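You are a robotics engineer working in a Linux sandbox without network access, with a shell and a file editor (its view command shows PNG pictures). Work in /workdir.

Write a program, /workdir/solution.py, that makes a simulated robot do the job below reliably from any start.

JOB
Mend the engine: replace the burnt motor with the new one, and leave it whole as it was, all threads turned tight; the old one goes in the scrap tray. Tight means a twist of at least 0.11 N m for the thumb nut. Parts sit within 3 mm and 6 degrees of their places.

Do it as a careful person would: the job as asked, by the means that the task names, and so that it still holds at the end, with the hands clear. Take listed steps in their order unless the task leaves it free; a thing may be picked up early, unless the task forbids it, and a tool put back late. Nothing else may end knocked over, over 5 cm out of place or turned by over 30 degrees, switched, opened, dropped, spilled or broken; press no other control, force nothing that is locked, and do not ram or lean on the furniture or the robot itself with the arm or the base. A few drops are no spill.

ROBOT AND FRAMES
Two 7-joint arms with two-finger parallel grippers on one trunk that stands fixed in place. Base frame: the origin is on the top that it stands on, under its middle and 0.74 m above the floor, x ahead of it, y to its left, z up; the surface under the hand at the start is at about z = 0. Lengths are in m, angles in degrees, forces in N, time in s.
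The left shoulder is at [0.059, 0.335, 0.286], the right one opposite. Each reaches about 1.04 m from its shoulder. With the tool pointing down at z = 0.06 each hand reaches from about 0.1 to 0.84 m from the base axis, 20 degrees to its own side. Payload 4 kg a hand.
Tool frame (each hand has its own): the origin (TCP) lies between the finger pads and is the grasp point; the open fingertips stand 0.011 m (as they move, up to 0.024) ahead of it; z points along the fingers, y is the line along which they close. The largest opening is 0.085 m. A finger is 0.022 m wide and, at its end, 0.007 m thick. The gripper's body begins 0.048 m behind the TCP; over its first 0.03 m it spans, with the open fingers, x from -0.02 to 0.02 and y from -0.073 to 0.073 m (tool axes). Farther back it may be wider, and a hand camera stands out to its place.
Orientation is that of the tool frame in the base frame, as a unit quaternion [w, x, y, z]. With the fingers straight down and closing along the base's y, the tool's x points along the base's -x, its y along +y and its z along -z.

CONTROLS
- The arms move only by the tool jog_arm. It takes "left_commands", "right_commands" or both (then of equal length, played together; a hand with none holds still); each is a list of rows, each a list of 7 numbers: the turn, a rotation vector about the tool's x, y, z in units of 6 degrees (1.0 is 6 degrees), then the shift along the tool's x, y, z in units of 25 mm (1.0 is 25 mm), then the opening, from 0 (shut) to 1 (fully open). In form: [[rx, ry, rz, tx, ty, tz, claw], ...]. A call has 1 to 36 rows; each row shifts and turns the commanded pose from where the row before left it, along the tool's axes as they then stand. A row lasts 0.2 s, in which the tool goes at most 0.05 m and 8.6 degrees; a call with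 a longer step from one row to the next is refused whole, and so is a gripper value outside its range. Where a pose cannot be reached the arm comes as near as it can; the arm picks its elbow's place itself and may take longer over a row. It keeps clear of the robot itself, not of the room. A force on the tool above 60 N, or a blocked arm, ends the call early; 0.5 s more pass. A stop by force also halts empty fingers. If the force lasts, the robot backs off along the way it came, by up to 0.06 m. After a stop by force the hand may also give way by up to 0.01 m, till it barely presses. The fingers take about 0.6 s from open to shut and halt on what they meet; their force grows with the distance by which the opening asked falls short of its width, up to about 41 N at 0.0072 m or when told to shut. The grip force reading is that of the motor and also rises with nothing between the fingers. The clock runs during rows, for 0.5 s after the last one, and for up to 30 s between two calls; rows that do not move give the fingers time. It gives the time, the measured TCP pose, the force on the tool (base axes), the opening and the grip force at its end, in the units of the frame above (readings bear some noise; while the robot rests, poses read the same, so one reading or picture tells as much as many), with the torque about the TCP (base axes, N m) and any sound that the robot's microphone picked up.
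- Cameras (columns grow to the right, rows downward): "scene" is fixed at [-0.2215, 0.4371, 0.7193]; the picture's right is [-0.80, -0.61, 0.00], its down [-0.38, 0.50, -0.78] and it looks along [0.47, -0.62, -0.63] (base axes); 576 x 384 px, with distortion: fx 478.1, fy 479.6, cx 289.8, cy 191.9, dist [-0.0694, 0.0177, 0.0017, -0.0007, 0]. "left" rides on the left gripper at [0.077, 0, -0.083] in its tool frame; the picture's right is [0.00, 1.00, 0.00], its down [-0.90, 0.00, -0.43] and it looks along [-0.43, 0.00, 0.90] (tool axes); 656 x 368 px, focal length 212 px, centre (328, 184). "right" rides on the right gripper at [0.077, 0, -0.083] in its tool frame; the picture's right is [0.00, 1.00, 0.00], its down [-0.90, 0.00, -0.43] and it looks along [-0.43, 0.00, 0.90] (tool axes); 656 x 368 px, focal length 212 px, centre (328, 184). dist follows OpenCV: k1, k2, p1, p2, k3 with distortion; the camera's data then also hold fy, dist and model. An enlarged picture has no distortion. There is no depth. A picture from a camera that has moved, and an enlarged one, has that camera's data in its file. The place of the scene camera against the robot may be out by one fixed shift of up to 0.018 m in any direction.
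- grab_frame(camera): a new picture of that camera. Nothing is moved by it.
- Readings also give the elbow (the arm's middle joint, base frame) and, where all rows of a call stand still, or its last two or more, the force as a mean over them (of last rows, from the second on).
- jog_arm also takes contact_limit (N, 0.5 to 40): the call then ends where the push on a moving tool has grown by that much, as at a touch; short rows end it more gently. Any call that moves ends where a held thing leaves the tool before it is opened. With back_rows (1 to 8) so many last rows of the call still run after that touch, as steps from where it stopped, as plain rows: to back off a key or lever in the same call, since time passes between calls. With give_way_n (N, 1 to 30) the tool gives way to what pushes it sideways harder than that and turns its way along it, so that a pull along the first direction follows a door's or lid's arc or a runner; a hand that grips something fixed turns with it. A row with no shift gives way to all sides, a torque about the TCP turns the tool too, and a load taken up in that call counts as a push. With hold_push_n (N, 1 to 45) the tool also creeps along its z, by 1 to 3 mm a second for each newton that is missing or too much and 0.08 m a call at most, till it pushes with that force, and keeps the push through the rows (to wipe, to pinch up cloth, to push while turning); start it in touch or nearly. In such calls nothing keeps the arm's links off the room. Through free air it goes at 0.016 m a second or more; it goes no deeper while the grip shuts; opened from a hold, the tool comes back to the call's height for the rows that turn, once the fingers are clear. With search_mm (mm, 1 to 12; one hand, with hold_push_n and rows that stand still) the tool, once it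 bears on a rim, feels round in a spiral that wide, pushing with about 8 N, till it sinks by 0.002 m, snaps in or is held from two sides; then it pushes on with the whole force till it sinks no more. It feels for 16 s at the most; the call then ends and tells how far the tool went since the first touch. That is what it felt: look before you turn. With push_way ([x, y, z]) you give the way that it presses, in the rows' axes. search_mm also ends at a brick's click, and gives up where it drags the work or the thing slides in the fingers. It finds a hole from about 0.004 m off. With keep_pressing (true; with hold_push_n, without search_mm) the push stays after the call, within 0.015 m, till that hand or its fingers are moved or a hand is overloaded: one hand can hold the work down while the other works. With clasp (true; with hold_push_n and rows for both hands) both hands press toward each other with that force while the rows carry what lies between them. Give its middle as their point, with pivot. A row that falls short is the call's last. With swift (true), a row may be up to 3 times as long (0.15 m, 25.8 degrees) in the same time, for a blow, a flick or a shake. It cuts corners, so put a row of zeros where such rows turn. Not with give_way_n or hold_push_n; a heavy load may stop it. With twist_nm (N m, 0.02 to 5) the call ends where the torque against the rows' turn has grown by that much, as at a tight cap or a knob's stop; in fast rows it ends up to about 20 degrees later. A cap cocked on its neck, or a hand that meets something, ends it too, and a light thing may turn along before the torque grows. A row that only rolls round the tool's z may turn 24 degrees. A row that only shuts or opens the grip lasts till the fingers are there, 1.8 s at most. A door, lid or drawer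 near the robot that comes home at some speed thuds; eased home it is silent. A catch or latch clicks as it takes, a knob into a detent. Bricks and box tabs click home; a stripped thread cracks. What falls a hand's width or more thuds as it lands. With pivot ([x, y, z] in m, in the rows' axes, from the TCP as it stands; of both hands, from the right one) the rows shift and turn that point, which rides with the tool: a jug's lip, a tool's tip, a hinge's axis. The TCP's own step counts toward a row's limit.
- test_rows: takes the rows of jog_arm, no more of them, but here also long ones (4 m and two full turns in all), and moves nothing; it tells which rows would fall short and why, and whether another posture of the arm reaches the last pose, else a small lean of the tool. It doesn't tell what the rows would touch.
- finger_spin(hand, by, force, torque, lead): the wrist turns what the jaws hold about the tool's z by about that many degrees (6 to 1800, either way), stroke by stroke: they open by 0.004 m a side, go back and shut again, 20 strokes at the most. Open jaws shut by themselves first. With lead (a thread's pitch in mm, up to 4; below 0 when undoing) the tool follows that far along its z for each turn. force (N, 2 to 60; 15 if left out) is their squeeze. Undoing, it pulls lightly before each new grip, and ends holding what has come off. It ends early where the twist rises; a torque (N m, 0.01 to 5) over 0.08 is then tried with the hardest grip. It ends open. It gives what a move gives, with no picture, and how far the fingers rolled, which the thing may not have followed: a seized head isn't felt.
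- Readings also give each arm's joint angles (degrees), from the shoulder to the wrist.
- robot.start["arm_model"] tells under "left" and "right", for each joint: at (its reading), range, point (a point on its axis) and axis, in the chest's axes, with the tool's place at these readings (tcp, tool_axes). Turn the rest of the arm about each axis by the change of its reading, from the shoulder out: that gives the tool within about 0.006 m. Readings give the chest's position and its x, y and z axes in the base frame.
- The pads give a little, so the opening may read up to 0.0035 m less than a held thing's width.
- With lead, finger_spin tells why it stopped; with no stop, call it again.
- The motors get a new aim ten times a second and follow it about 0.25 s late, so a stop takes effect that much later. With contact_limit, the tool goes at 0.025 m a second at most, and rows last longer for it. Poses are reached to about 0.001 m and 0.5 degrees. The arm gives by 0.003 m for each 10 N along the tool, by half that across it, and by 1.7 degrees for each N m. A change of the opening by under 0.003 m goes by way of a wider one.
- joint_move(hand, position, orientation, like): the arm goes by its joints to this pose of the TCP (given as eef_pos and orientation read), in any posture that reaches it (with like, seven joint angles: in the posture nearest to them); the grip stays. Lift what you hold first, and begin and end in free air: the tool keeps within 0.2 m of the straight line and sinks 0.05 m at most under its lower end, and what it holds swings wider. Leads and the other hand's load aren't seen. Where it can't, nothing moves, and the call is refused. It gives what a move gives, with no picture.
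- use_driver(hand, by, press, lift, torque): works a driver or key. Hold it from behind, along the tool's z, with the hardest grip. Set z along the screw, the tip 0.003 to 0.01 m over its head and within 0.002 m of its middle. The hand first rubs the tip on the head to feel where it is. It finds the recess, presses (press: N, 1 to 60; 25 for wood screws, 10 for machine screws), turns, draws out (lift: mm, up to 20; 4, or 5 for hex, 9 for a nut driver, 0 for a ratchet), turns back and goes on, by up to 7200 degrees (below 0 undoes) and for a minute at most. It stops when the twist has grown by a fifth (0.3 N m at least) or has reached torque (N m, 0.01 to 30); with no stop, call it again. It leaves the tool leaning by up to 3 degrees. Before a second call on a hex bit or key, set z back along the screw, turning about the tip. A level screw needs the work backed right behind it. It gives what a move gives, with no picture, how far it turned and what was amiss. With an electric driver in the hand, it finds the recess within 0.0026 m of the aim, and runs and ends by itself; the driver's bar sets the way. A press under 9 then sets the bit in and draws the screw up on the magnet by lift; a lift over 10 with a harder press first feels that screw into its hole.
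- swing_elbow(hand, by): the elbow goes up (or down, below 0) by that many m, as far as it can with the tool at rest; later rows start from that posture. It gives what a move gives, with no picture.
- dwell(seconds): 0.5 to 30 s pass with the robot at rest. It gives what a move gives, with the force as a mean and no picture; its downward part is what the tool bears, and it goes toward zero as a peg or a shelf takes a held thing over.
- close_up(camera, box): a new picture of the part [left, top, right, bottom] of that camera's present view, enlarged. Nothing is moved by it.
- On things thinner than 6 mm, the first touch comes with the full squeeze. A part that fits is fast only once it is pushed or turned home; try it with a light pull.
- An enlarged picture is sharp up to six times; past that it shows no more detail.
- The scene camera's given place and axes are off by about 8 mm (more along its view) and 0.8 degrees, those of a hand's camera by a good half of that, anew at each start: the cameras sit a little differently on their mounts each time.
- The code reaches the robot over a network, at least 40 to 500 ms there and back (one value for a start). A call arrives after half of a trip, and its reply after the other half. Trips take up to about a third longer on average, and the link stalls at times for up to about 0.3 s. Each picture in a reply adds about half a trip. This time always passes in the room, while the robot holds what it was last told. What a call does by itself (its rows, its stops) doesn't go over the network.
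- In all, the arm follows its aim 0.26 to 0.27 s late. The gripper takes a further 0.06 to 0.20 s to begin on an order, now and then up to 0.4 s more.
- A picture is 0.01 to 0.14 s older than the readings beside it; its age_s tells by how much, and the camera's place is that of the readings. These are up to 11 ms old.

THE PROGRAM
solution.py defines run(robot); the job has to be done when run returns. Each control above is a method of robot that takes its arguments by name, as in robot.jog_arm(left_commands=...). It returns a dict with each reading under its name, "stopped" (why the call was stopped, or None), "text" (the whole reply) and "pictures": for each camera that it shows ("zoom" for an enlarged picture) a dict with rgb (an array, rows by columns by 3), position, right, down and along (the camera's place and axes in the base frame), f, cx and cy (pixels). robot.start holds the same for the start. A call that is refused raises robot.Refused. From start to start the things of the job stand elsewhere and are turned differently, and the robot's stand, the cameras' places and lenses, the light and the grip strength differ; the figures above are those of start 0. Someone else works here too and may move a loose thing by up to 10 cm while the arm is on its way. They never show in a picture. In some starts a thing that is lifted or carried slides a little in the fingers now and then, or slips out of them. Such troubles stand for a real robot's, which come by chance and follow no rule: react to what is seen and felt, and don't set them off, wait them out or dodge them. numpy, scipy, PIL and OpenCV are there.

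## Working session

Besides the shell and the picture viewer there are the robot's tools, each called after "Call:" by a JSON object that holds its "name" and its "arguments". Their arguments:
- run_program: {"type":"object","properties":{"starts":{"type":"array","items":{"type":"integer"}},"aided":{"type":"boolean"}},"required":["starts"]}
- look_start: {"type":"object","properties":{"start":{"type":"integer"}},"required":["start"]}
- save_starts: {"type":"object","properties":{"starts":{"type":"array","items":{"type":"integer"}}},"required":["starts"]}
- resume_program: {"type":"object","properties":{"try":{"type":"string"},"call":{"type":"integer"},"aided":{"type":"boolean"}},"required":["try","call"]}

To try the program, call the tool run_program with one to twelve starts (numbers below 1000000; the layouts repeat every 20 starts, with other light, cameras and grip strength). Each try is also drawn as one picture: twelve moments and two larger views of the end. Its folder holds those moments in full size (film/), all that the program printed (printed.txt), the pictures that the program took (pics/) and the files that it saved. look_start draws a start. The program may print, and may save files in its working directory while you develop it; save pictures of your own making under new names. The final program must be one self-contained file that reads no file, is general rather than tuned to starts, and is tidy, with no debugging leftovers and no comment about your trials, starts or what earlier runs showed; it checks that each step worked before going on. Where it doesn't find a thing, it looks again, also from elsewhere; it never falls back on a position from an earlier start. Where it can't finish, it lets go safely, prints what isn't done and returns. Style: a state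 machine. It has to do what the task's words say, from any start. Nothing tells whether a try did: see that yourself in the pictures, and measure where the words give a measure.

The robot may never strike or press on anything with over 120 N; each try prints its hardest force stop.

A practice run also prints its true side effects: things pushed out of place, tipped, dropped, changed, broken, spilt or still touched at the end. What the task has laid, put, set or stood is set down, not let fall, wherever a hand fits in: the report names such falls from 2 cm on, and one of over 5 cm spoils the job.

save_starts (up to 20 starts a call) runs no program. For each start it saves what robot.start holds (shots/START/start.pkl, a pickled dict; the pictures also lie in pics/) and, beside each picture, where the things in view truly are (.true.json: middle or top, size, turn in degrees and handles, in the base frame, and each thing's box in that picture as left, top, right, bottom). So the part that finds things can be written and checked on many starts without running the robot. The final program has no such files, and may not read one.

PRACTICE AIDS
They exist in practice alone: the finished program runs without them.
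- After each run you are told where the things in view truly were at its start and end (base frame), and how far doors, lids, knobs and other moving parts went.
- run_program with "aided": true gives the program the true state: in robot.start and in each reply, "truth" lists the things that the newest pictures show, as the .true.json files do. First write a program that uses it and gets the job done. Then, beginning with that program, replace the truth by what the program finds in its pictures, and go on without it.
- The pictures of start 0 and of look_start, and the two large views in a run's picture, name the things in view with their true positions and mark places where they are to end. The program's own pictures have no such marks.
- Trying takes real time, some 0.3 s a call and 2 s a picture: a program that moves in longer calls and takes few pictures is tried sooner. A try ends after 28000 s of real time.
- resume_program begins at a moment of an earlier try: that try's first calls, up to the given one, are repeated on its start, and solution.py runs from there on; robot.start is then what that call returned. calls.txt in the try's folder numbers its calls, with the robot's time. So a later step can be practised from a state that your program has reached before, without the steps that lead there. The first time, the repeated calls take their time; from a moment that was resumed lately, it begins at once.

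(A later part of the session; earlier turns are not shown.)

```bash
cd /workdir; cat src/c_parts.py | tail -0; cat src/f_bench.py src/g_sight.py
```

```text
# ------------------------------------------------------------------- bench

CLEAR = 0.012          # gap kept from everything while travelling
SPREAD = 0.016         # how much wider than a part the fingers open
FLAT = (4, 4, 0.3, 0.3, 0.3, 4)
FREE = (4, 4, 4, 8, 8, 8)
UPRIGHT, ON_SIDE, OVERTURNED = [(0, 0, 0)], [(90, 0, 0), (-90, 0, 0)], [(180, 0, 0)]

# The line along which the fingers close, the width there, its middle, and how far
# the fingertips go past that middle; in the part's frame and in mm.
Grip = namedtuple('Grip', 'axis width middle overlap')
# The tool's pose in the part's frame, the width between the fingers, and whether
# the part can be fitted from this hold.
Hold = namedtuple('Hold', 'tool width ready')


class Thing:
    """Something on the bench.  Its pose is None while that is not known."""

    def __init__(self, name, shape, colours='', rests=UPRIGHT, pose=None):
        self.name, self.shape, self.colours = name, shape, colours.split()
        self.rests = [self.grounded(twist([0, 0, 0, *rest])) for rest in rests]
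        self.pose, self.last = pose, None

    def grounded(self, pose):
        """The pose moved so that the thing lies on the level zero, over the origin."""
        x, y, _ = carry(pose, self.shape.centre)
        return shift(-x, -y, -self.shape.lowest(pose)) @ pose

    def middle(self, pose=None):
        return carry(self.pose if pose is None else pose, self.shape.centre)

    def settled(self, pose, level):
        """The pose on a level that is nearest to a pose and in which the thing lies still."""
        rest = max(self.rests, key=lambda rest: rest[2, :3] @ pose[2, :3])
        return shift(*self.middle(pose)[:2], level, heading(pose @ inverse(rest))) @ rest

    def lose(self):
        if self.pose is not None:
            self.pose, self.last = None, self.pose


class Part(Thing):
    """A part of the engine.

    level is its place in the stack and home its pose in the engine's frame; spot is where
    it is laid aside if there is room, in the service board's frame.
    """

    def __init__(self, name, shape, colours, level, home, spot, grips, rests=UPRIGHT + ON_SIDE + OVERTURNED,
                 reversible=False):
        super().__init__(name, shape, colours, rests)
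        self.level, self.home, self.spot, self.grips = level, home, (*spot, 0), grips
        self.reversible = reversible

    def can_fit_from(self, grip):
        return grip is self.grips[0]

    def setting(self, tool):
        """How the part is set down most nearly upright from a hold.

        Gives a cost, the rest that it comes to, and its pose as the fingers open.
        """
        ways = []
        for rest in self.rests:
            axes = rest[:3, :3] @ tool[:3, :3]
            pitch = np.degrees(np.arctan2(axes[2, 0], -axes[2, 2]))
            excess = pitch - np.clip(pitch, -35, 50)
            cost = tilt(rest) + abs(excess) + 9 * max(abs(excess) - 15, 0) + 900 * max(abs(axes[2, 1]) - 0.2, 0)
            ways.append((cost, rest, -excess * axes[:, 1]))
        cost, rest, tipping = min(ways, key=lambda way: way[0])
        return cost, rest, self.grounded(frame(axes=turn(tipping)) @ rest)

    def holds(self, pose):
        """The ways to hold the part as it lies, with their costs, the most useful first."""
        ways = []
        for grip in self.grips:
            axis = np.array(grip.axis, float)
            top = UP if abs(axis[2]) < 0.5 else np.array([1.0, 0, 0])
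            backs = Rotation.from_rotvec(np.radians(np.arange(0, 360, 5))[:, None] * axis).apply(top)
            for back, side in product(backs[backs @ pose[2, :3] > 0.62], (-1, 1)):
                axes = np.c_[np.cross(back, side * axis), side * axis, -back]
                ready = self.can_fit_from(grip) and back[2] > 0.999
                cost = 0 if ready else 100 + self.setting(frame(axes=axes))[0]
                ways.append((cost + 20 * (1 - back @ pose[2, :3]) + (side > 0), grip, axes, ready))
        for cost, grip, axes, ready in sorted(ways, key=lambda way: way[0]):
            width = grip.width / 1000
            for along, less in product((0, 0.005, -0.005), (0, 0.002, 0.004, 0.006)):
                depth = grip.overlap / 1000 - less - fingertip(width)
                if grip.overlap / 1000 - less >= 0.002:
                    place = np.array(grip.middle) / 1000 + axes @ (along, 0, depth)
                    yield cost, Hold(frame(place, axes), width, ready)


class Nut(Part):
    TURNS = 6.1

    def __init__(self, name, x, spot):
        grips = [Grip(turn((0, 0, yaw))[1], 22, (0, 0, 11), 9) for yaw in range(0, 180, 30)]
        super().__init__(name, NUT, 'brass', 5, shift(x / 1000, 0, 0.106), spot,
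                         grips + [Grip(UP, 16, (0, 0, 8), 7)], UPRIGHT + ON_SIDE[:1] + OVERTURNED)
        self.turns, self.tight = self.TURNS, False

    def can_fit_from(self, grip):
        return grip is not self.grips[-1]


class Bench:
    """What stands where, and where there is room for the hand."""

    def __init__(self, hand):
        self.hand = hand
        across, along = (0, 1, 0), (1, 0, 0)
        motor_grips = [Grip(across, 24, (0, 0, 15), 7), Grip(along, 64, (-1, 0, 15), 6),
                       Grip(UP, 26, (0, 0, 13), 7)]
        self.burnt = Part('burnt motor', BURNT_MOTOR, 'dark', 0, shift(z=0.043), (-0.48, 0.15), motor_grips)
        self.motor = Part('new motor', NEW_MOTOR, 'blue brass', 0, shift(z=0.043), (-0.48, 0.15), motor_grips)
        self.nuts = [Nut('front nut', STUD, (-0.36, 0.29)), Nut('rear nut', -STUD, (-0.36, 0.24))]
        self.body = Part('body', BODY, 'blue', 4, shift(z=0.043), (-0.455, 0.435),
                         [Grip(across, 42, (-31, 0, 50), 12.4), Grip(UP, 63, (-31, 0, 31.5), 12)])
        self.stack = [
            self.motor,
            Part('clamp', CLAMP, 'orange', 1, shift(z=0.059), (-0.46, 0.23),
                 [Grip(across, 24, (0, 0, 12.5), 5.5)], reversible=True),
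            Part('ballast block', BALLAST, 'grey', 2, shift(z=0.074), (-0.46, 0.283),
                 [Grip(across, 34, (0, 0, 6), 4)], UPRIGHT + ON_SIDE[:1], reversible=True),
            Part('circuit board', CIRCUIT, 'green', 3, shift(z=0.086), (-0.46, 0.34),
                 [Grip(across, 30, (0, 0, 8), 6)], UPRIGHT + OVERTURNED, reversible=True),
            self.body, *self.nuts[::-1]]
        self.chassis = Thing('chassis', CHASSIS, 'dark')
        self.tray = Thing('scrap tray', TRAY, 'red')
        self.board = Thing('service board', SERVICE_BOARD)
        self.leaflet = Thing('leaflet', LEAFLET)
        self.wall = Thing('wall', WALL)
        self.robot = Thing('robot', ROBOT_FOOT, pose=np.eye(4))
        self.things = [self.robot, self.wall, self.leaflet, self.board, self.tray, self.chassis,
                       self.burnt, *self.stack]
        self.held, self.hold = None, None
        self.spare_room = None

    def others(self, *left_out):
        return [(thing.shape, thing.pose) for thing in self.things
                if thing.pose is not None and thing is not self.held and thing not in left_out]

    def floor(self, places, *left_out):
        """The height of what a thing would lie on at each place."""
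        bearers = self.others(self.leaflet, self.wall, self.robot, *left_out)
        return np.max([np.zeros(len(places)), *(shape.top(pose, places) for shape, pose in bearers)], 0)

    def home(self, part):
        return self.chassis.pose @ part.home

    def at_home(self, part):
        if part.pose is None or part is self.held:
            return False
        step = inverse(self.home(part)) @ part.pose
        angle = tilt(step) / 2 if part in self.nuts else np.linalg.norm(turn_of(step[:3, :3]))
        return np.hypot(*step[:2, 3]) < 0.0024 and abs(step[2, 3]) < 0.0017 and angle < 4

    def on_engine(self, part):
        if part.pose is None or part is self.held:
            return False
        x, y, z = carry(inverse(self.chassis.pose), part.middle())
        return -0.14 < x < 0.08 and abs(y) < 0.035 and z > 0.04

    def scrapped(self):
        if self.burnt.pose is None or self.burnt is self.held:
            return False
        x, y, z = carry(inverse(self.tray.pose), self.burnt.middle())
        return abs(x) < 0.03 and abs(y) < 0.04 and z < 0.022

    def move_engine(self, pose):
        for part in (self.burnt, *self.stack):
            if self.on_engine(part):
                part.pose = pose @ inverse(self.chassis.pose) @ part.pose
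        self.chassis.pose = pose

    @staticmethod
    def gap(shapes, others):
        return min(min(gap_between(shape, pose, others), shape.lowest(pose)) for shape, pose in shapes)

    def hand_room(self, tool, opening, others):
        return self.gap([(gripper(opening), tool), (CAMERA_HOUSINGS, tool)], others)

    def room(self, tool):
        """The gap round the hand, with its load, at a pose."""
        others = self.others()
        least = self.hand_room(tool, max(self.hand.opening, self.hand.width), others)
        if self.held:
            least = min(least, self.gap([(self.held.shape, tool @ inverse(self.hold.tool))], others))
        return least

    def routes(self, goal):
        """The clear ways to a tool pose, as lists of poses, the shortest first."""
        start = self.hand.pose
        margin = min(CLEAR, self.room(start), self.room(goal)) - 0.002
        direct = self.hand.course([goal])
        halfway = direct[len(direct) // 2][:3, :3]
        lowest = max(start[2, 3], goal[2, 3])
        gates = [None, *product((0.2, 0.28, 0.36), (0.1, 0.25, 0.38, 0.5))]
        routes = [[goal]]
        for gate, level in product(gates, [lowest] + [z for z in (0.14, 0.2, 0.27, 0.38) if z > lowest]):
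            middle = [frame((*gate, level), halfway)] if gate else []
            ups = [[raised(end, level - end[2, 3])] if level > end[2, 3] + 0.005 else [] for end in (start, goal)]
            routes.append([*ups[0], *middle, *ups[1], goal])
            if gate:
                routes.append([*middle, goal])
        routes.sort(key=lambda poses: np.linalg.norm(np.diff([p[:3, 3] for p in [start, *poses]], axis=0), axis=1).sum())
        for poses in routes:
            course = self.hand.course(poses, 0.02)
            if all(self.hand.in_range(pose) for pose in course[2:]) and \
                    all(self.room(pose) >= margin for pose in course[3::6] + course):
                yield poses

    @staticmethod
    def hover(tool):
        """The pose from which the hand looks at a part and goes in."""
        return tool @ shift(z=-np.clip(0.135 - tool[2, 3], 0.045, 0.085))

    def usable(self, tool, width, others, margin):
        """Whether the open hand can come to a pose and go away from it."""
        hover = self.hover(tool)
        return self.hand.wound(tool) < 166 and self.hand.in_range(tool) and self.hand.in_range(hover) and all(
            self.hand_room(tool + (hover - tool) * share, width + SPREAD, others) >= margin
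            for share in (0, 0.25, 0.5, 0.75, 1))

    def free_holds(self, part, pose, dearest=np.inf, margin=0.0012):
        """The holds for which there is room, the most useful first."""
        others = self.others(part)
        for cost, hold in part.holds(pose):
            if cost > dearest:
                return
            tool, lying = pose @ hold.tool, part.setting(hold.tool)[2]
            if self.hand_room(lying @ hold.tool, hold.width, []) >= margin and \
                    self.usable(tool, hold.width, others + [(part.shape, pose)], margin) and \
                    self.hand_room(tool, hold.width, others) >= margin - 0.002:
                yield hold

    def bare(self, part, pose):
        """Whether the table looked bare where the part would lie."""
        picture = self.spare_room
        points = carry(pose, part.shape.points[::3]) * (1, 1, 0)
        pixels = picture.project(points + 0.015 * unit(points - points.mean(0)))
        slopes = picture.sample(picture.slopes(1.4), pixels)
        return (picture.shows(pixels) & (picture.sample(picture.likeness('grey'), pixels) > 0.5)
                & (slopes[:, 0] + slopes[:, 2] < 0.1)).all()

    def free_places(self):
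        """Poses on the table at which the held part can be let go and well taken up again."""
        part, hold, others = self.held, self.hold, self.others()
        _, rest, lying = part.setting(hold.tool)
        margin = min(0.0012, self.hand_room(lying @ hold.tool, hold.width + SPREAD, []) - 0.0005)
        spot = carry(self.board.pose, part.spot) * (1, 1, 0)
        places = sorted(disc(spot, 0.2, 0.015), key=lambda place: np.linalg.norm(place - spot))
        for place, yaw in product(places, (0, 180, 90, -90)):
            site = shift(*place, yaw=heading(self.board.pose) + yaw)
            if self.bare(part, site @ rest) and gap_between(part.shape, site @ rest, others) >= 0.02 and \
                    self.usable(site @ lying @ hold.tool, hold.width, others, margin) and \
                    any(self.free_holds(part, site @ rest, 99 + max(tilt(rest) - 40, 0))):
                yield site @ lying


# ----------------------------------------------------------------- looking

class Worker:
    """The left hand at the bench: it travels, looks and measures."""

    def __init__(self, robot):
        self.hand = Hand(robot, 'left')
        self.bench = Bench(self.hand)
        self.lens = Picture(robot.grab_frame(camera='left')['pictures']['left'])
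        self.camera = inverse(self.hand.pose) @ self.lens.given
        self.mount = np.eye(4)
        self.searches = []     # places that were searched in vain, and from where
        self.shunned = []      # tool poses on the way to which the hand was stopped

    def back_off(self):
        """Rises till the hand and its load stand clear of everything."""
        heights = np.arange(0, 0.15, 0.005)
        rooms = []
        for height in heights:
            rooms.append(min(self.bench.room(raised(self.hand.pose, height)), CLEAR))
            if rooms[-1] == CLEAR:
                break
        if np.argmax(rooms):
            goal = raised(self.hand.pose, heights[np.argmax(rooms)])
            if self.hand.go(goal, step=0.005, contact_limit=7):
                raise Trouble('the hand was held back as it rose')

    def route(self, goal, *further):
        """A clear way to a pose that the arm can follow, and go on from; or None."""
        routes = islice(self.bench.routes(goal), 8)
        return next((poses for poses in routes if self.hand.can_reach(*poses, *further)), None)

    def travel(self, goal, width=None):
        self.back_off()
        if width is not None:
            self.hand.width = min(width, WIDEST)
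        route = self.route(goal)
        if route is None and self.hand.contorted():
            self.straighten_arm()
            route = self.route(goal)
        if route is None:
            raise Trouble('there is no clear way for the hand')
        self.hand.reach(*route)

    def straighten_arm(self):
        if self.hand.contorted():
            self.back_off()
            route = self.route(self.hand.untwisting_pose())
            if route:
                self.hand.reach(*route)
                with suppress(Trouble):
                    self.hand.untwist()

    def first_in_reach(self, choices, tool_for):
        """The first of the choices whose tool pose the hand can come to; or None."""
        tried = []
        for choice in choices:
            tool = tool_for(choice)
            if count_near(tool, self.shunned, 0.004) < 2 and not count_near(tool, tried, 0.02):
                if self.route(self.bench.hover(tool), tool):
                    return choice
                tried.append(tool)
                if len(tried) > 15:
                    break
        return None

    def look(self, points, margin=0.015):
        """A picture of the part of the view that holds the points."""
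        self.lens.pose = self.hand.pose @ self.camera @ self.mount
        size, pixels = self.lens.size, self.lens.project(points)
        margin *= self.lens.pixels_per_metre(points.mean(0))
        low, high = np.clip([pixels.min(0) - margin, pixels.max(0) + margin], 0, size)
        span = size * np.clip(((high - low) / size).max(), 0.2, 1)
        corner = np.clip((low + high - span) / 2, 0, size - span)
        reply = self.hand.call('close_up', camera='left', box=[round(v) for v in (*corner, *corner + span)])
        return Picture(reply['pictures']['zoom'], self.mount, [(gripper(self.hand.opening), self.hand.pose)])

    def look_at(self, thing, margin=0.015):
        return self.look(carry(thing.pose, thing.shape.points), margin)

    def viewpoint(self, point, heights, eyes=()):
        """The nearest tool pose from which a point is seen, and not as from any of the eyes."""
        bench, hand = self.bench, self.hand
        self.back_off()
        others, choices = bench.others(), []
        top = np.r_[point[:2], max(point[2], bench.floor(point[None])[0] + 0.005)]
        for yaw, height, ahead, aside in product(range(0, 360, 45), heights, (0, -0.04, 0.04), (0.05, -0.05)):
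            tool = shift(*point, yaw=heading(bench.board.pose) + yaw) @ pointing((ahead, aside, height), 0)
            swing = abs(stance(tool, hand.bearing(tool))[3] - hand.yaw)
            cost = apart(tool, hand.pose)[0] + 0.001 * swing + 3 * height + 2 * abs(ahead) + 0.05 * (yaw % 180 > 0)
            choices.append((cost, tool))
        for _, tool in sorted(choices, key=lambda choice: choice[0]):
            eye = carry(tool, self.camera[:3, 3])
            if hand.in_range(tool) and hand.wound(tool) < 166 and \
                    all(unit(eye - point) @ unit(other - point) < 0.91 for other in eyes) and \
                    not any(shape.hides(pose, top[None], eye)[0] for shape, pose in others) and \
                    bench.hand_room(tool, WIDEST, others) >= CLEAR and self.route(tool):
                return tool
        return None

    def two_views(self, points, margin=0.015):
        middle, pictures = (points.min(0) + points.max(0)) / 2, []
        for _ in range(2):
            tool = self.viewpoint(middle, (0.11, 0.15, 0.2, 0.26), [picture.eye for picture in pictures])
            if tool is None:
                raise Trouble('there is no place to look from')
            self.travel(tool, WIDEST)
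            pictures.append(self.look(points, margin))
        return pictures

    def fits(self, thing, guesses, pictures, freedom, **options):
        """The best matches of a thing to the pictures, as (mark, pose) pairs."""
        for picture in pictures:
            picture.blockers = picture.own_blockers + self.bench.others(thing)
        return best_of(thing.shape, guesses, pictures, freedom, **options) or [(0.0, None)]

    def confirm(self, thing, pictures, freedom=FLAT, radius=0.018):
        """Measures a thing close to where it is taken to be; tells whether it is there."""
        guesses = [thing.pose[None], around(thing.pose, radius, 0 if thing.shape is NUT else 4)]
        mark, pose = self.fits(thing, guesses, pictures, freedom, keep=2)[0]
        if mark >= SURE:
            self.place(thing, pose)
        return mark >= SURE

    def place(self, thing, pose):
        if thing is self.bench.chassis:
            self.bench.move_engine(pose)
        else:
            thing.pose = pose

    def guesses(self, thing, places):
        """Every way in which a thing may lie at these places or hang on the studs."""
        bench = self.bench
        places = np.c_[places[:, :2], bench.floor(places, thing)]
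        yaws = np.arange(0, 360, np.clip(np.degrees(0.0045 / thing.shape.radius), 3, 12))
        guesses = [lattice(places, yaws, rest) for rest in thing.rests]
        if isinstance(thing, Part) and len(places):
            homes = [bench.home(part) for part in (bench.burnt, *bench.stack) if part.shape is thing.shape]
            hanging = [raised(home, z) for home in homes for z in np.arange(0, STUD_TIP + 0.003 - home[2, 3], 0.003)
                       if np.linalg.norm(places[:, :2] - thing.middle(home)[:2], axis=1).min() < 0.02]
            guesses.append(np.array(hanging))
        return guesses

    def sightings(self, thing, picture, centre, radius):
        """Poses at which a picture seems to show a thing, the most likely first."""
        places = disc(centre, radius, 0.004)
        places[:, 2] = self.bench.floor(places, thing) + 0.012
        picture.blockers = picture.own_blockers + self.bench.others(thing)
        places = places[picture.clear(places)]
        likeness = np.max([picture.likeness(colour) for colour in thing.colours], 0)
        tinted = places[picture.sample(likeness, picture.project(places)) > 0.4]
        if not len(tinted):
            return []
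        places = places[cKDTree(tinted[:, :2]).query(places[:, :2])[0] < 0.022]
        found = self.fits(thing, self.guesses(thing, places), [picture], FLAT, blur=0.003, keep=4)
        return [pose for mark, pose in found if mark >= LIKELY]

    def inspect(self, thing, pose):
        """Takes a close look at a sighting from two sides; tells whether it is the thing."""
        pictures = self.two_views(carry(pose, thing.shape.points), 0.025)
        guesses = self.guesses(thing, disc(thing.middle(pose), 0.015, 0.003))
        mark, pose = self.fits(thing, guesses, pictures, FREE, keep=4)[0]
        if mark < SURE:
            return False
        if getattr(thing, 'reversible', False):
            pose = min(pose, pose @ shift(yaw=180), key=lambda way: apart(way, thing.last)[1])
        thing.pose = self.levelled(thing, pose, pictures)
        return True

    def levelled(self, thing, pose, pictures):
        """The pose laid flat on what is under it, if the pictures agree with that."""
        least = match(thing.shape, pose, pictures) - 0.1
        for level in np.unique(self.bench.floor(carry(pose, thing.shape.points), thing).round(4)):
            flat = thing.settled(pose, level)
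            if abs(thing.middle(flat)[2] - thing.middle(pose)[2]) < 0.0025 and apart(pose, flat)[1] < 9:
                flat = refine(thing.shape, flat, pictures, FLAT, 0.001)
                if match(thing.shape, flat, pictures) > least:
                    return flat
        return pose

    def search(self, thing):
        """Searches round the place where a thing was last, and then all over the bench."""
        last = thing.middle(thing.last)
        lookouts = carry(self.bench.board.pose, [(-0.15, 0, 0), (0.1, 0, 0), (-0.35, 0.15, 0), (-0.43, 0.35, 0)])
        checked = []
        for centre in [last * (1, 1, 0), *sorted(lookouts, key=lambda place: np.linalg.norm(place - last))]:
            eyes = [eye for place, eye in self.searches if np.linalg.norm(place - centre) < 0.05]
            tool = self.viewpoint(centre, (0.24, 0.3, 0.36), eyes)
            if tool is None:
                continue
            self.travel(tool, WIDEST)
            picture = self.look(disc(centre, 0.15, 0.03))
            self.searches.append((centre, picture.eye))
            for pose in self.sightings(thing, picture, centre, 0.2)[:4]:
                if all(np.linalg.norm(thing.middle(pose) - place) > 0.015 for place in checked):
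                    checked.append(thing.middle(pose))
                    if self.inspect(thing, pose):
                        self.searches.clear()
                        return
        raise Trouble(f'the {thing.name} is not to be seen')

    def check_hold(self):
        """Measures how the held part sits in the fingers; tells whether it has stayed put."""
        part, hold, hand = self.bench.held, self.bench.hold, self.hand
        part.pose = hand.pose @ inverse(hold.tool)
        pictures = [self.look_at(part, 0.012)]
        pads = hand.pose @ shift(z=0.014)
        taken = inverse(pads) @ part.pose

        def slide(pose):
            step = inverse(pads) @ pose @ inverse(taken)
            return np.linalg.norm(step[:3, 3]), np.linalg.norm(turn_of(step[:3, :3]))

        slides = np.array([shift(x, 0, z) for x in np.arange(-0.012, 0.013, 0.002)
                           for z in np.arange(-0.004, 0.015, 0.002)])
        guesses = [pads @ slides @ twist([0, 0, 0, 0, pitch, 0]) @ taken
                   for pitch in (0, -5, 5, -10, 10, -17, 17, -25, 25, -35, 35)]
        same = self.fits(part, [part.pose[None]], pictures, (0.7, 0.1, 0.1, 0.1, 0.2, 0.1), blur=0.001, pivot=pads)[0]
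        moved = self.fits(part, [part.pose[None], *guesses], pictures, (3, 0.4, 3, 0.5, 5, 0.7), keep=1, pivot=pads)
        moved = [(mark - 0.03 - np.dot(slide(pose), (5, 0.002)), pose) for mark, pose in moved if mark >= SURE]
        mark, pose = max([same, *moved], key=lambda pair: pair[0])
        distance, angle = slide(pose)
        part.pose = pose
        self.bench.hold = hold._replace(tool=inverse(pose) @ hand.pose, ready=hold.ready and mark >= LIKELY and angle < 10)
        return distance < 0.002 and angle < 2
```

```bash
cd /workdir; cat src/h_job.py; cat dev/drops.py dev/build.py
```

```text
# ----------------------------------------------------------- state machine

TIGHT = 0.18           # N m, with a margin over what the job asks for
STROKE = 340           # how far the wrist turns a nut before it takes a new grip
MOST_VISITS = 8        # to one state, for one part


class State(Enum):
    SURVEY = auto()
    PLAN = auto()
    FIND = auto()
    MEASURE = auto()
    UNSCREW = auto()
    PICK = auto()
    LAY_ASIDE = auto()
    SCRAP = auto()
    FIT = auto()
    SCREW_DOWN = auto()
    TIGHTEN = auto()
    CHECK = auto()
    RECOVER = auto()
    GIVE_UP = auto()
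    DONE = auto()


class Job(Worker):
    """Each state has a method of its name, which gives the next state."""

    def __init__(self, robot):
        super().__init__(robot)
        self.idle_hand = Hand(robot, 'right')
        self.part = None
        self.surveyed = False
        self.engine_measured = True
        self.visits = Counter()

    def run(self):
        state = State.SURVEY
        while state is not State.DONE:
            state = self.step(state)

    def step(self, state):
        self.visits[state, self.part] += 1
        if self.visits[state, self.part] > MOST_VISITS and state not in (State.PLAN, State.GIVE_UP):
            state = State.GIVE_UP
        try:
            return getattr(self, state.name.lower())()
        except Trouble as trouble:
            print(f'{state.name}{", " + self.part.name if self.part else ""}: {trouble}')
            return State.RECOVER

    def survey(self):
        """Clears the right hand away, finds the things and learns how the camera sits."""
        bench, hand = self.bench, self.hand
        for arm, goal in ((self.idle_hand, pointing((0.38, -0.5, 0.38), 90)), (hand, self.overview_pose())):
            arm.reach(raised(arm.pose, max(0.38 - arm.pose[2, 3], 0)), goal)
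        self.mount = np.eye(4)
        overview = self.look(disc((0.3, 0, 0), 0.3, 0.1))
        engine = self.sight_engine(overview)
        views = []
        for place, yaw in (((0, 0.05, 0.18), -90), ((-0.05, 0.05, 0.28), 0), ((0, -0.04, 0.18), 90),
                           ((-0.05, -0.02, 0.17), 0), ((-0.02, 0, 0.27), -90)):
            hand.reach(engine @ pointing(place, yaw))
            picture = self.look(carry(engine, NUT_TOPS), 0.035)
            views.append((picture, sight_nuts(picture, engine)))
        self.mount, bench.chassis.pose = calibrate([view for view in views if view[1] is not None], engine)
        for part in (bench.burnt, *bench.stack[1:]):
            part.pose = bench.home(part)
        overview.pose = overview.given @ self.mount
        self.sight_leaflet(overview, bench.chassis.pose)
        bench.board.pose = bench.chassis.pose
        if not self.confirm(bench.board, [overview], radius=0.06):
            raise Trouble('the service board is not to be seen')
        bench.wall.pose = bench.board.pose
        bench.motor.last = bench.board.pose @ shift(-0.18)
        bench.tray.pose = bench.board.pose @ shift(0.149, 0, 0.009)
        if not self.confirm(bench.tray, [overview]):
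            bench.tray.lose()
        self.travel(bench.board.pose @ pointing((-0.46, 0.27, 0.26), 0))
        bench.spare_room = self.look(disc(carry(bench.board.pose, (-0.45, 0.3, 0)), 0.21, 0.03))
        self.surveyed = True
        return State.PLAN

    def overview_pose(self):
        """A high pose to look over the bench from; another one at each visit."""
        x, y = ((0.25, 0.03), (0.23, -0.08), (0.27, 0.12))[(self.visits[State.SURVEY, None] - 1) % 3]
        return pointing((x, y, 0.36), 180)

    @staticmethod
    def sight_engine(picture):
        places = disc((0.2, 0, 0.106), 0.25, 0.005)
        blue = picture.sample(picture.likeness('blue'), picture.project(places)) > 0.5
        guesses = lattice(places[blue] * (1, 1, 0), range(0, 360, 4))
        found = best_of(ENGINE, [guesses], [picture], (5, 5, 5, 1, 1, 4), 0.003, 4)
        if not found or found[0][0] < SURE:
            raise Trouble('the engine is not to be seen')
        return shift(*found[0][1][:2, 3], 0, heading(found[0][1]))

    def sight_leaflet(self, picture, engine):
        guesses = lattice(disc((0.45, 0, 0), 0.17, 0.008), range(-126, -53, 2))
        corners = (inverse(engine) @ guesses @ np.array([[-0.21, -0.096, 0, 1], [0.21, -0.096, 0, 1]]).T)[:, 1]
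        found = best_of(LEAFLET, [guesses[corners.mean(1) > 0.1]], [picture], (10, 10, 1, 0.3, 0.3, 3), 0.006, 12)
        if not found or found[0][0] < LIKELY:
            raise Trouble('the leaflet is not to be seen')
        self.bench.leaflet.pose = found[0][1]
        self.confirm(self.bench.leaflet, [picture])

    def in_place(self, part):
        return part.tight if part in self.bench.nuts else self.bench.at_home(part)

    def due(self):
        """The part that is next to go to its final place."""
        bench = self.bench
        if not bench.scrapped():
            return bench.burnt
        return next((part for part in bench.stack if not self.in_place(part)), None)

    def plan(self):
        bench = self.bench
        if not self.surveyed:
            return State.SURVEY
        lost = [thing for thing in bench.things if thing.pose is None and thing is not bench.motor]
        if lost:
            self.part = bench.held or lost[0]
            return State.LAY_ASIDE if bench.held else State.FIND
        due = self.due()
        covers = [part for part in bench.stack if due and bench.on_engine(part) and part.level > due.level
                  and (due is not bench.burnt or bench.on_engine(due))]
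        self.part = bench.held or max(covers[::-1], key=lambda part: part.level, default=due)
        if bench.held:
            if bench.held is not due or covers or not bench.hold.ready:
                return State.LAY_ASIDE
            return State.SCRAP if due is bench.burnt else State.FIT
        if self.part is None:
            return State.CHECK
        if self.part.pose is None:
            return State.FIND
        if self.part in bench.nuts and self.part.turns > 0:
            return State.UNSCREW if covers else State.SCREW_DOWN
        if not covers and due is not bench.burnt and not self.engine_measured:
            return State.MEASURE
        return State.PICK

    def find(self):
        self.search(self.part)
        return State.PLAN

    def measure(self):
        """Measures the chassis, and the part that has just been put on it."""
        bench, part = self.bench, self.part
        span = carry(bench.chassis.pose, list(product((-0.062, 0.062), (-0.025, 0.025), (0.043, 0.122))))
        pictures = self.two_views(span, 0.005)
        if not self.confirm(bench.chassis, pictures, (2, 2, 0.2, 0.1, 0.1, 2), 0.009):
            raise Trouble('the chassis is not where it was')
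        self.engine_measured = True
        if bench.on_engine(part) and not self.confirm(part, pictures, (3, 3, 3, 2, 3, 4), 0.009):
            part.lose()
        return State.PLAN

    def come_over(self, part, tool, width):
        """Brings the open hand in front of a part and looks whether it is still there."""
        self.travel(self.bench.hover(tool), width + SPREAD)
        if not self.confirm(part, [self.look_at(part)]):
            part.lose()
            raise Trouble('it is not where it was')

    def go_round(self, part, tool):
        """Takes the open fingers to both sides of a part."""
        if self.hand.go(tool, step=0.005, contact_limit=6):
            self.shunned.append(tool)
            part.lose()
            raise Trouble('the fingers met something on the way in')
        self.hand.settle(tool, 0.001)

    def pick(self):
        bench, hand, part = self.bench, self.hand, self.part
        self.straighten_arm()
        before, hold = part.pose, self.choose_hold(part)
        self.come_over(part, part.pose @ hold.tool, hold.width)
        if apart(before, part.pose)[0] > 0.005:
            return State.PLAN
        tool = part.pose @ hold.tool
        self.go_round(part, tool)
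        hand.grip(0)
        if abs(hand.opening + 0.001 - hold.width) > 0.0035:
            hand.grip(hold.width + SPREAD)
            part.lose()
            raise Trouble('the fingers did not close on it')
        x, _, z = (inverse(tool) @ hand.pose)[:3, 3]
        self.engine_measured &= not bench.on_engine(part)
        bench.held, bench.hold = part, hold._replace(tool=hold.tool @ shift(x, 0, z))
        self.back_off()
        self.check_grip()
        return State.PLAN

    def choose_hold(self, part):
        for margin in (0.0012, -0.004):
            holds = self.bench.free_holds(part, part.pose, margin=margin)
            hold = self.first_in_reach(holds, lambda hold: part.pose @ hold.tool)
            if hold:
                return hold
        part.lose()
        raise Trouble('there is no way to take hold of it')

    def check_grip(self):
        if self.hand.opening < 0.5 * self.bench.hold.width:
            raise Trouble('it has slipped out of the fingers')

    def bring(self, pose):
        """Carries the held part to a pose; tells whether it still sits as it did."""
        self.travel(pose @ self.bench.hold.tool)
        self.check_grip()
        return self.check_hold()

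    def let_go(self):
        bench, hand = self.bench, self.hand
        bench.held.pose = hand.pose @ inverse(bench.hold.tool)
        hand.grip(hand.opening + SPREAD)
        bench.held = None

    def set_down(self, places):
        """Sets the held part down at the first of the places that the arm can reach."""
        bench, hand, part = self.bench, self.hand, self.part
        pose = self.first_in_reach(places, lambda pose: pose @ bench.hold.tool)
        if pose is None:
            self.straighten_arm()
            raise Trouble('there is no place to set it down')
        if not self.bring(raised(pose, 0.035)):
            return State.PLAN
        tool = pose @ bench.hold.tool
        touched = hand.go(raised(tool, 0.006), step=0.005, contact_limit=5) or \
            hand.go(raised(tool, -0.012), step=0.002, contact_limit=4)
        self.check_grip()
        if not touched or hand.pose[2, 3] > tool[2, 3] + 0.008:
            self.shunned.append(tool)
            raise Trouble('it did not come down on what was to bear it')
        self.let_go()
        part.pose = part.settled(part.pose, bench.floor(part.middle()[None], part)[0])
        self.travel(bench.hover(hand.pose))
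        if not self.confirm(part, [self.look_at(part)]):
            part.lose()
        return State.PLAN

    def lay_aside(self):
        return self.set_down(self.bench.free_places())

    def scrap(self):
        bench = self.bench
        places = [bench.tray.pose @ shift(0, 0, 0.004, yaw) @ bench.burnt.rests[0] for yaw in (0, 180)]
        return self.set_down(pose for pose in places if self.hand.wound(pose @ bench.hold.tool) < 166)

    def fit(self):
        """Lowers the held part over the studs, or into the motor's seat."""
        bench, hand, part = self.bench, self.hand, self.part
        seat, play = bench.home(part), 0.001
        if part in bench.nuts:
            wound_up = hand.bearing(seat @ bench.hold.tool) + STROKE / 2
            seat = raised(seat, Nut.TURNS * PITCH) @ shift(yaw=wound_up - heading(seat @ bench.hold.tool))
            play = 0.0017
        above = raised(seat, STUD_TIP + 0.014 - seat[2, 3])
        if not self.bring(above):
            return State.PLAN
        self.engine_measured = False
        tool = seat @ bench.hold.tool
        start = raised(tool, 0.008) if part is bench.motor else raised(above, -0.009) @ bench.hold.tool
        if not hand.go(start, step=0.005, contact_limit=5):
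            hand.settle(start)
        if not self.lower(tool[2, 3], play):
            bench.hold = bench.hold._replace(ready=self.visits[State.FIT, part] % 2 == 1)
            raise Trouble('it does not go down to its seat')
        if part in bench.nuts:
            bench.held, part.pose, part.turns = None, seat, 0.0
            part.turns += hand.roll(STROKE, 15, PITCH, twist_nm=0.08, hold_push_n=3) / 360 + 0.01
            return State.SCREW_DOWN
        self.let_go()
        return State.MEASURE

    def lower(self, height, play):
        """Lowers the load to a height, feeling for the way where it catches."""
        hand = self.hand
        for _ in range(4):
            hand.go(raised(hand.pose, height - 0.004 - hand.pose[2, 3]), step=0.003, contact_limit=5)
            caught = hand.pose[2, 3]
            if caught > height + play:
                hand.feel_in()
            self.check_grip()
            if hand.pose[2, 3] < height + (2 * play if caught - hand.pose[2, 3] < 0.0005 else play):
                return True
        return False

    def over_nut(self, nut, wind):
        """The tool pose for turning a nut on its stud, with the wrist wound by an angle."""
        lift = max(Nut.TURNS - nut.turns, 0) * PITCH
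        place = (*nut.pose[:2, 3], nut.home[2, 3] + lift + 0.002 + fingertip(0.022))
        return pointing(place, self.hand.bearing(pointing(place, 0)) + wind)

    def take_nut(self, nut, wind):
        """Takes a new grip on a nut that is on its stud."""
        hand = self.hand
        if apart(hand.pose, self.over_nut(nut, wind))[0] > 0.008:
            self.come_over(nut, self.over_nut(nut, wind), 0.022)
            if hand.go(self.over_nut(nut, wind), step=0.005, contact_limit=6):
                raise Trouble('the fingers met something on the way in')
        else:
            hand.grip(0.031)
            hand.roll(hand.yaw - hand.bearing(hand.pose) - wind, 22)
        hand.settle(self.over_nut(nut, wind), 0.001)
        hand.grip(0.015)
        if not 0.0185 < hand.opening < 0.025:
            hand.grip(0.038)
            nut.lose()
            nut.turns = 0.0
            raise Trouble('the fingers did not close on it')

    def unscrew(self):
        bench, hand, nut = self.bench, self.hand, self.part
        self.engine_measured = nut.tight = False
        for _ in range(12):
            self.take_nut(nut, -STROKE / 2)
            turns = nut.turns - hand.roll(-STROKE, 20, PITCH) / 360
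            nut.turns = max(turns, 0.01)
            if turns < -0.2:
                hand.grip(0)
                gripped = hand.pose
                if not hand.go(raised(gripped, 0.008), step=0.0012, contact_limit=3.5):
                    foot = nut.home[2, 3] + Nut.TURNS * PITCH
                    nut.pose, nut.turns = shift(*gripped[:2, 3], foot, heading(gripped)), 0.0
                    bench.held, bench.hold = nut, Hold(inverse(nut.pose) @ gripped, 0.022, True)
                    self.back_off()
                    self.check_grip()
                    return State.PLAN
        raise Trouble('it does not come off')

    def screw_down(self):
        hand, nut = self.hand, self.part
        stops = 0
        while nut.turns < Nut.TURNS + 3:
            self.take_nut(nut, STROKE / 2)
            press = {'hold_push_n': 3} if nut.turns < 1.5 else {}
            angle = hand.roll(STROKE, 15, PITCH, twist_nm=0.08, **press)
            nut.turns += angle / 360
            if angle < STROKE - 10:
                stops += 1
                if nut.turns > Nut.TURNS - 0.4:
                    return State.TIGHTEN
                if stops > 3:
                    print(f'The {nut.name} binds before it is down.')
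                    return State.UNSCREW
        print(f'The {nut.name} does not come down.')
        nut.turns = 0.01
        return State.UNSCREW

    def tighten(self):
        nut = self.part
        nut.turns = Nut.TURNS
        self.take_nut(nut, 60)
        if not any(self.hand.tighten(TIGHT) for _ in range(3)):
            raise Trouble('it does not get tight')
        self.hand.grip(0.038)
        nut.pose, nut.tight = self.bench.home(nut), True
        return State.MEASURE

    def check(self):
        """Looks over the finished engine and the tray, and takes the hand away."""
        bench = self.bench
        for things in ((bench.body, *bench.nuts), (bench.tray, bench.burnt)):
            pictures = self.two_views(np.vstack([carry(thing.pose, thing.shape.points) for thing in things]), 0.005)
            for thing in things:
                if not self.confirm(thing, pictures):
                    thing.lose()
                    raise Trouble(f'the {thing.name} is not where it was')
        if self.due():
            return State.PLAN
        self.travel(raised(self.hand.pose, max(0.3 - self.hand.pose[2, 3], 0)))
        print('The engine is mended, both nuts are tight and the burnt motor is in the scrap tray.')
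        return State.DONE

    def recover(self):
        """Finds out whether the part is still held, and gets the hand clear."""
        bench, hand = self.bench, self.hand
        hand.grip(hand.width)
        if bench.held and hand.opening < 0.5 * bench.hold.width:
            bench.held.pose = hand.pose @ inverse(bench.hold.tool)
            bench.held.lose()
            bench.held, self.engine_measured = None, False
        elif not bench.held and hand.width < hand.opening - 0.002:
            hand.grip(hand.opening + SPREAD)
        if not bench.held and self.surveyed:
            hand.go(bench.hover(hand.pose), step=0.005, contact_limit=7)
        self.back_off()
        return State.PLAN

    def give_up(self):
        """Sets down what is held, takes the hand away and tells what is left to do."""
        bench, hand = self.bench, self.hand
        for action in (self.lay_aside, self.lay_aside, self.put_straight_down):
            try:
                if bench.held:
                    action()
            except Trouble as trouble:
                print(trouble)
        try:
            hand.grip(hand.opening + SPREAD)
            hand.go(raised(hand.pose, max(0.25 - hand.pose[2, 3], 0)), step=0.005, contact_limit=7)
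        except Trouble as trouble:
            print(trouble)
        if not self.surveyed:
            print('Not done: nothing has been changed.')
            return State.DONE
        if bench.tray.pose is None or not bench.scrapped():
            print('Not done: the burnt motor is not known to be in the scrap tray.')
        for part in bench.stack:
            if not self.in_place(part):
                print(f'Not done: the {part.name} is not known to be fitted.')
        return State.DONE

    def put_straight_down(self):
        self.hand.go(raised(self.hand.pose, -self.hand.pose[2, 3]), step=0.004, contact_limit=5)
        self.let_go()


def run(robot):
    Job(robot).run()
DROPS = Counter(); RNG = None; CHANCE = 0.011
def STAGE(s, a):
    """practice only: opens the fingers in the middle of a carry"""
    global RNG
    if RNG is None: RNG = np.random.default_rng(int(abs(sum(s.start['left_joint angles'])) * 1000) + int(s.start['pictures']['scene']['rgb'].sum()) % 1000)
    part, rows = JOB.bench.held, a.get('left_commands')
    if not part or not rows or len(rows) < 3 or 'hold_push_n' in a or DROPS[part.name] >= 2 or sum(DROPS.values()) >= 7: return None
    if RNG.random() > (0.25 if 'contact_limit' not in a and len(rows) > 8 else 0.05): return None
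    DROPS[part.name] += 1; k = RNG.integers(len(rows) - 1); wide = min(1, (JOB.hand.opening + 0.012) / WIDEST)
    new = [r[:6] + [wide if i >= k else r[6]] for i, r in enumerate(rows[:k + 5])]
    s.r.jog_arm(left_commands=new); s.calls += 1
    d = dict(s.r.jog_arm(left_commands=[[0] * 7])); d['stopped'] = 'staged: the held thing left the tool'
    T = JOB.hand.pose
    for r in rows[:k + 1]: T = T @ frame(np.array(r[3:6]) * 0.025, turn(np.array(r[:3]) * 6))
    log('!! STAGED DROP', part.name, 'near', (T[:3, 3] * 1000).round())
    return d
import sys,glob,pickle,base64,cv2
src=''.join(open(f).read() for f in sorted(glob.glob('/workdir/src/*.py')))
a=sys.argv[1:]
if a and a[0]=='dev':
    src+=open('/workdir/dev/hooks.py').read()
    for x in a[1:]:
        if x.endswith('.pkl'):
            s=pickle.load(open(x,'rb')); d=x.rsplit('/',1)[0]; st=d.split('_')[-1]
            f=[g for g in [f"{d}/p{s['room']}.pkl"]+sorted(glob.glob(f"/workdir/runs/*_{st}/p{s['room']}.pkl")) if glob.glob(g)][0]
            pic=dict(pickle.load(open(f,'rb'))['pic']); pic['rgb']=cv2.imencode('.jpg',pic['rgb'],[cv2.IMWRITE_JPEG_QUALITY,92])[1]; s['roompic']=pic
            src+=f"SNAP={base64.b64encode(pickle.dumps(s))!r}\n"; print('resume at',s['calls'])
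        elif x.endswith('.py'): src+=open(x).read()
        else: src+=f'STOP=lambda job,state:{x}\n'
compile(src,'solution.py','exec'); open('/workdir/solution.py','w').write(src)
```

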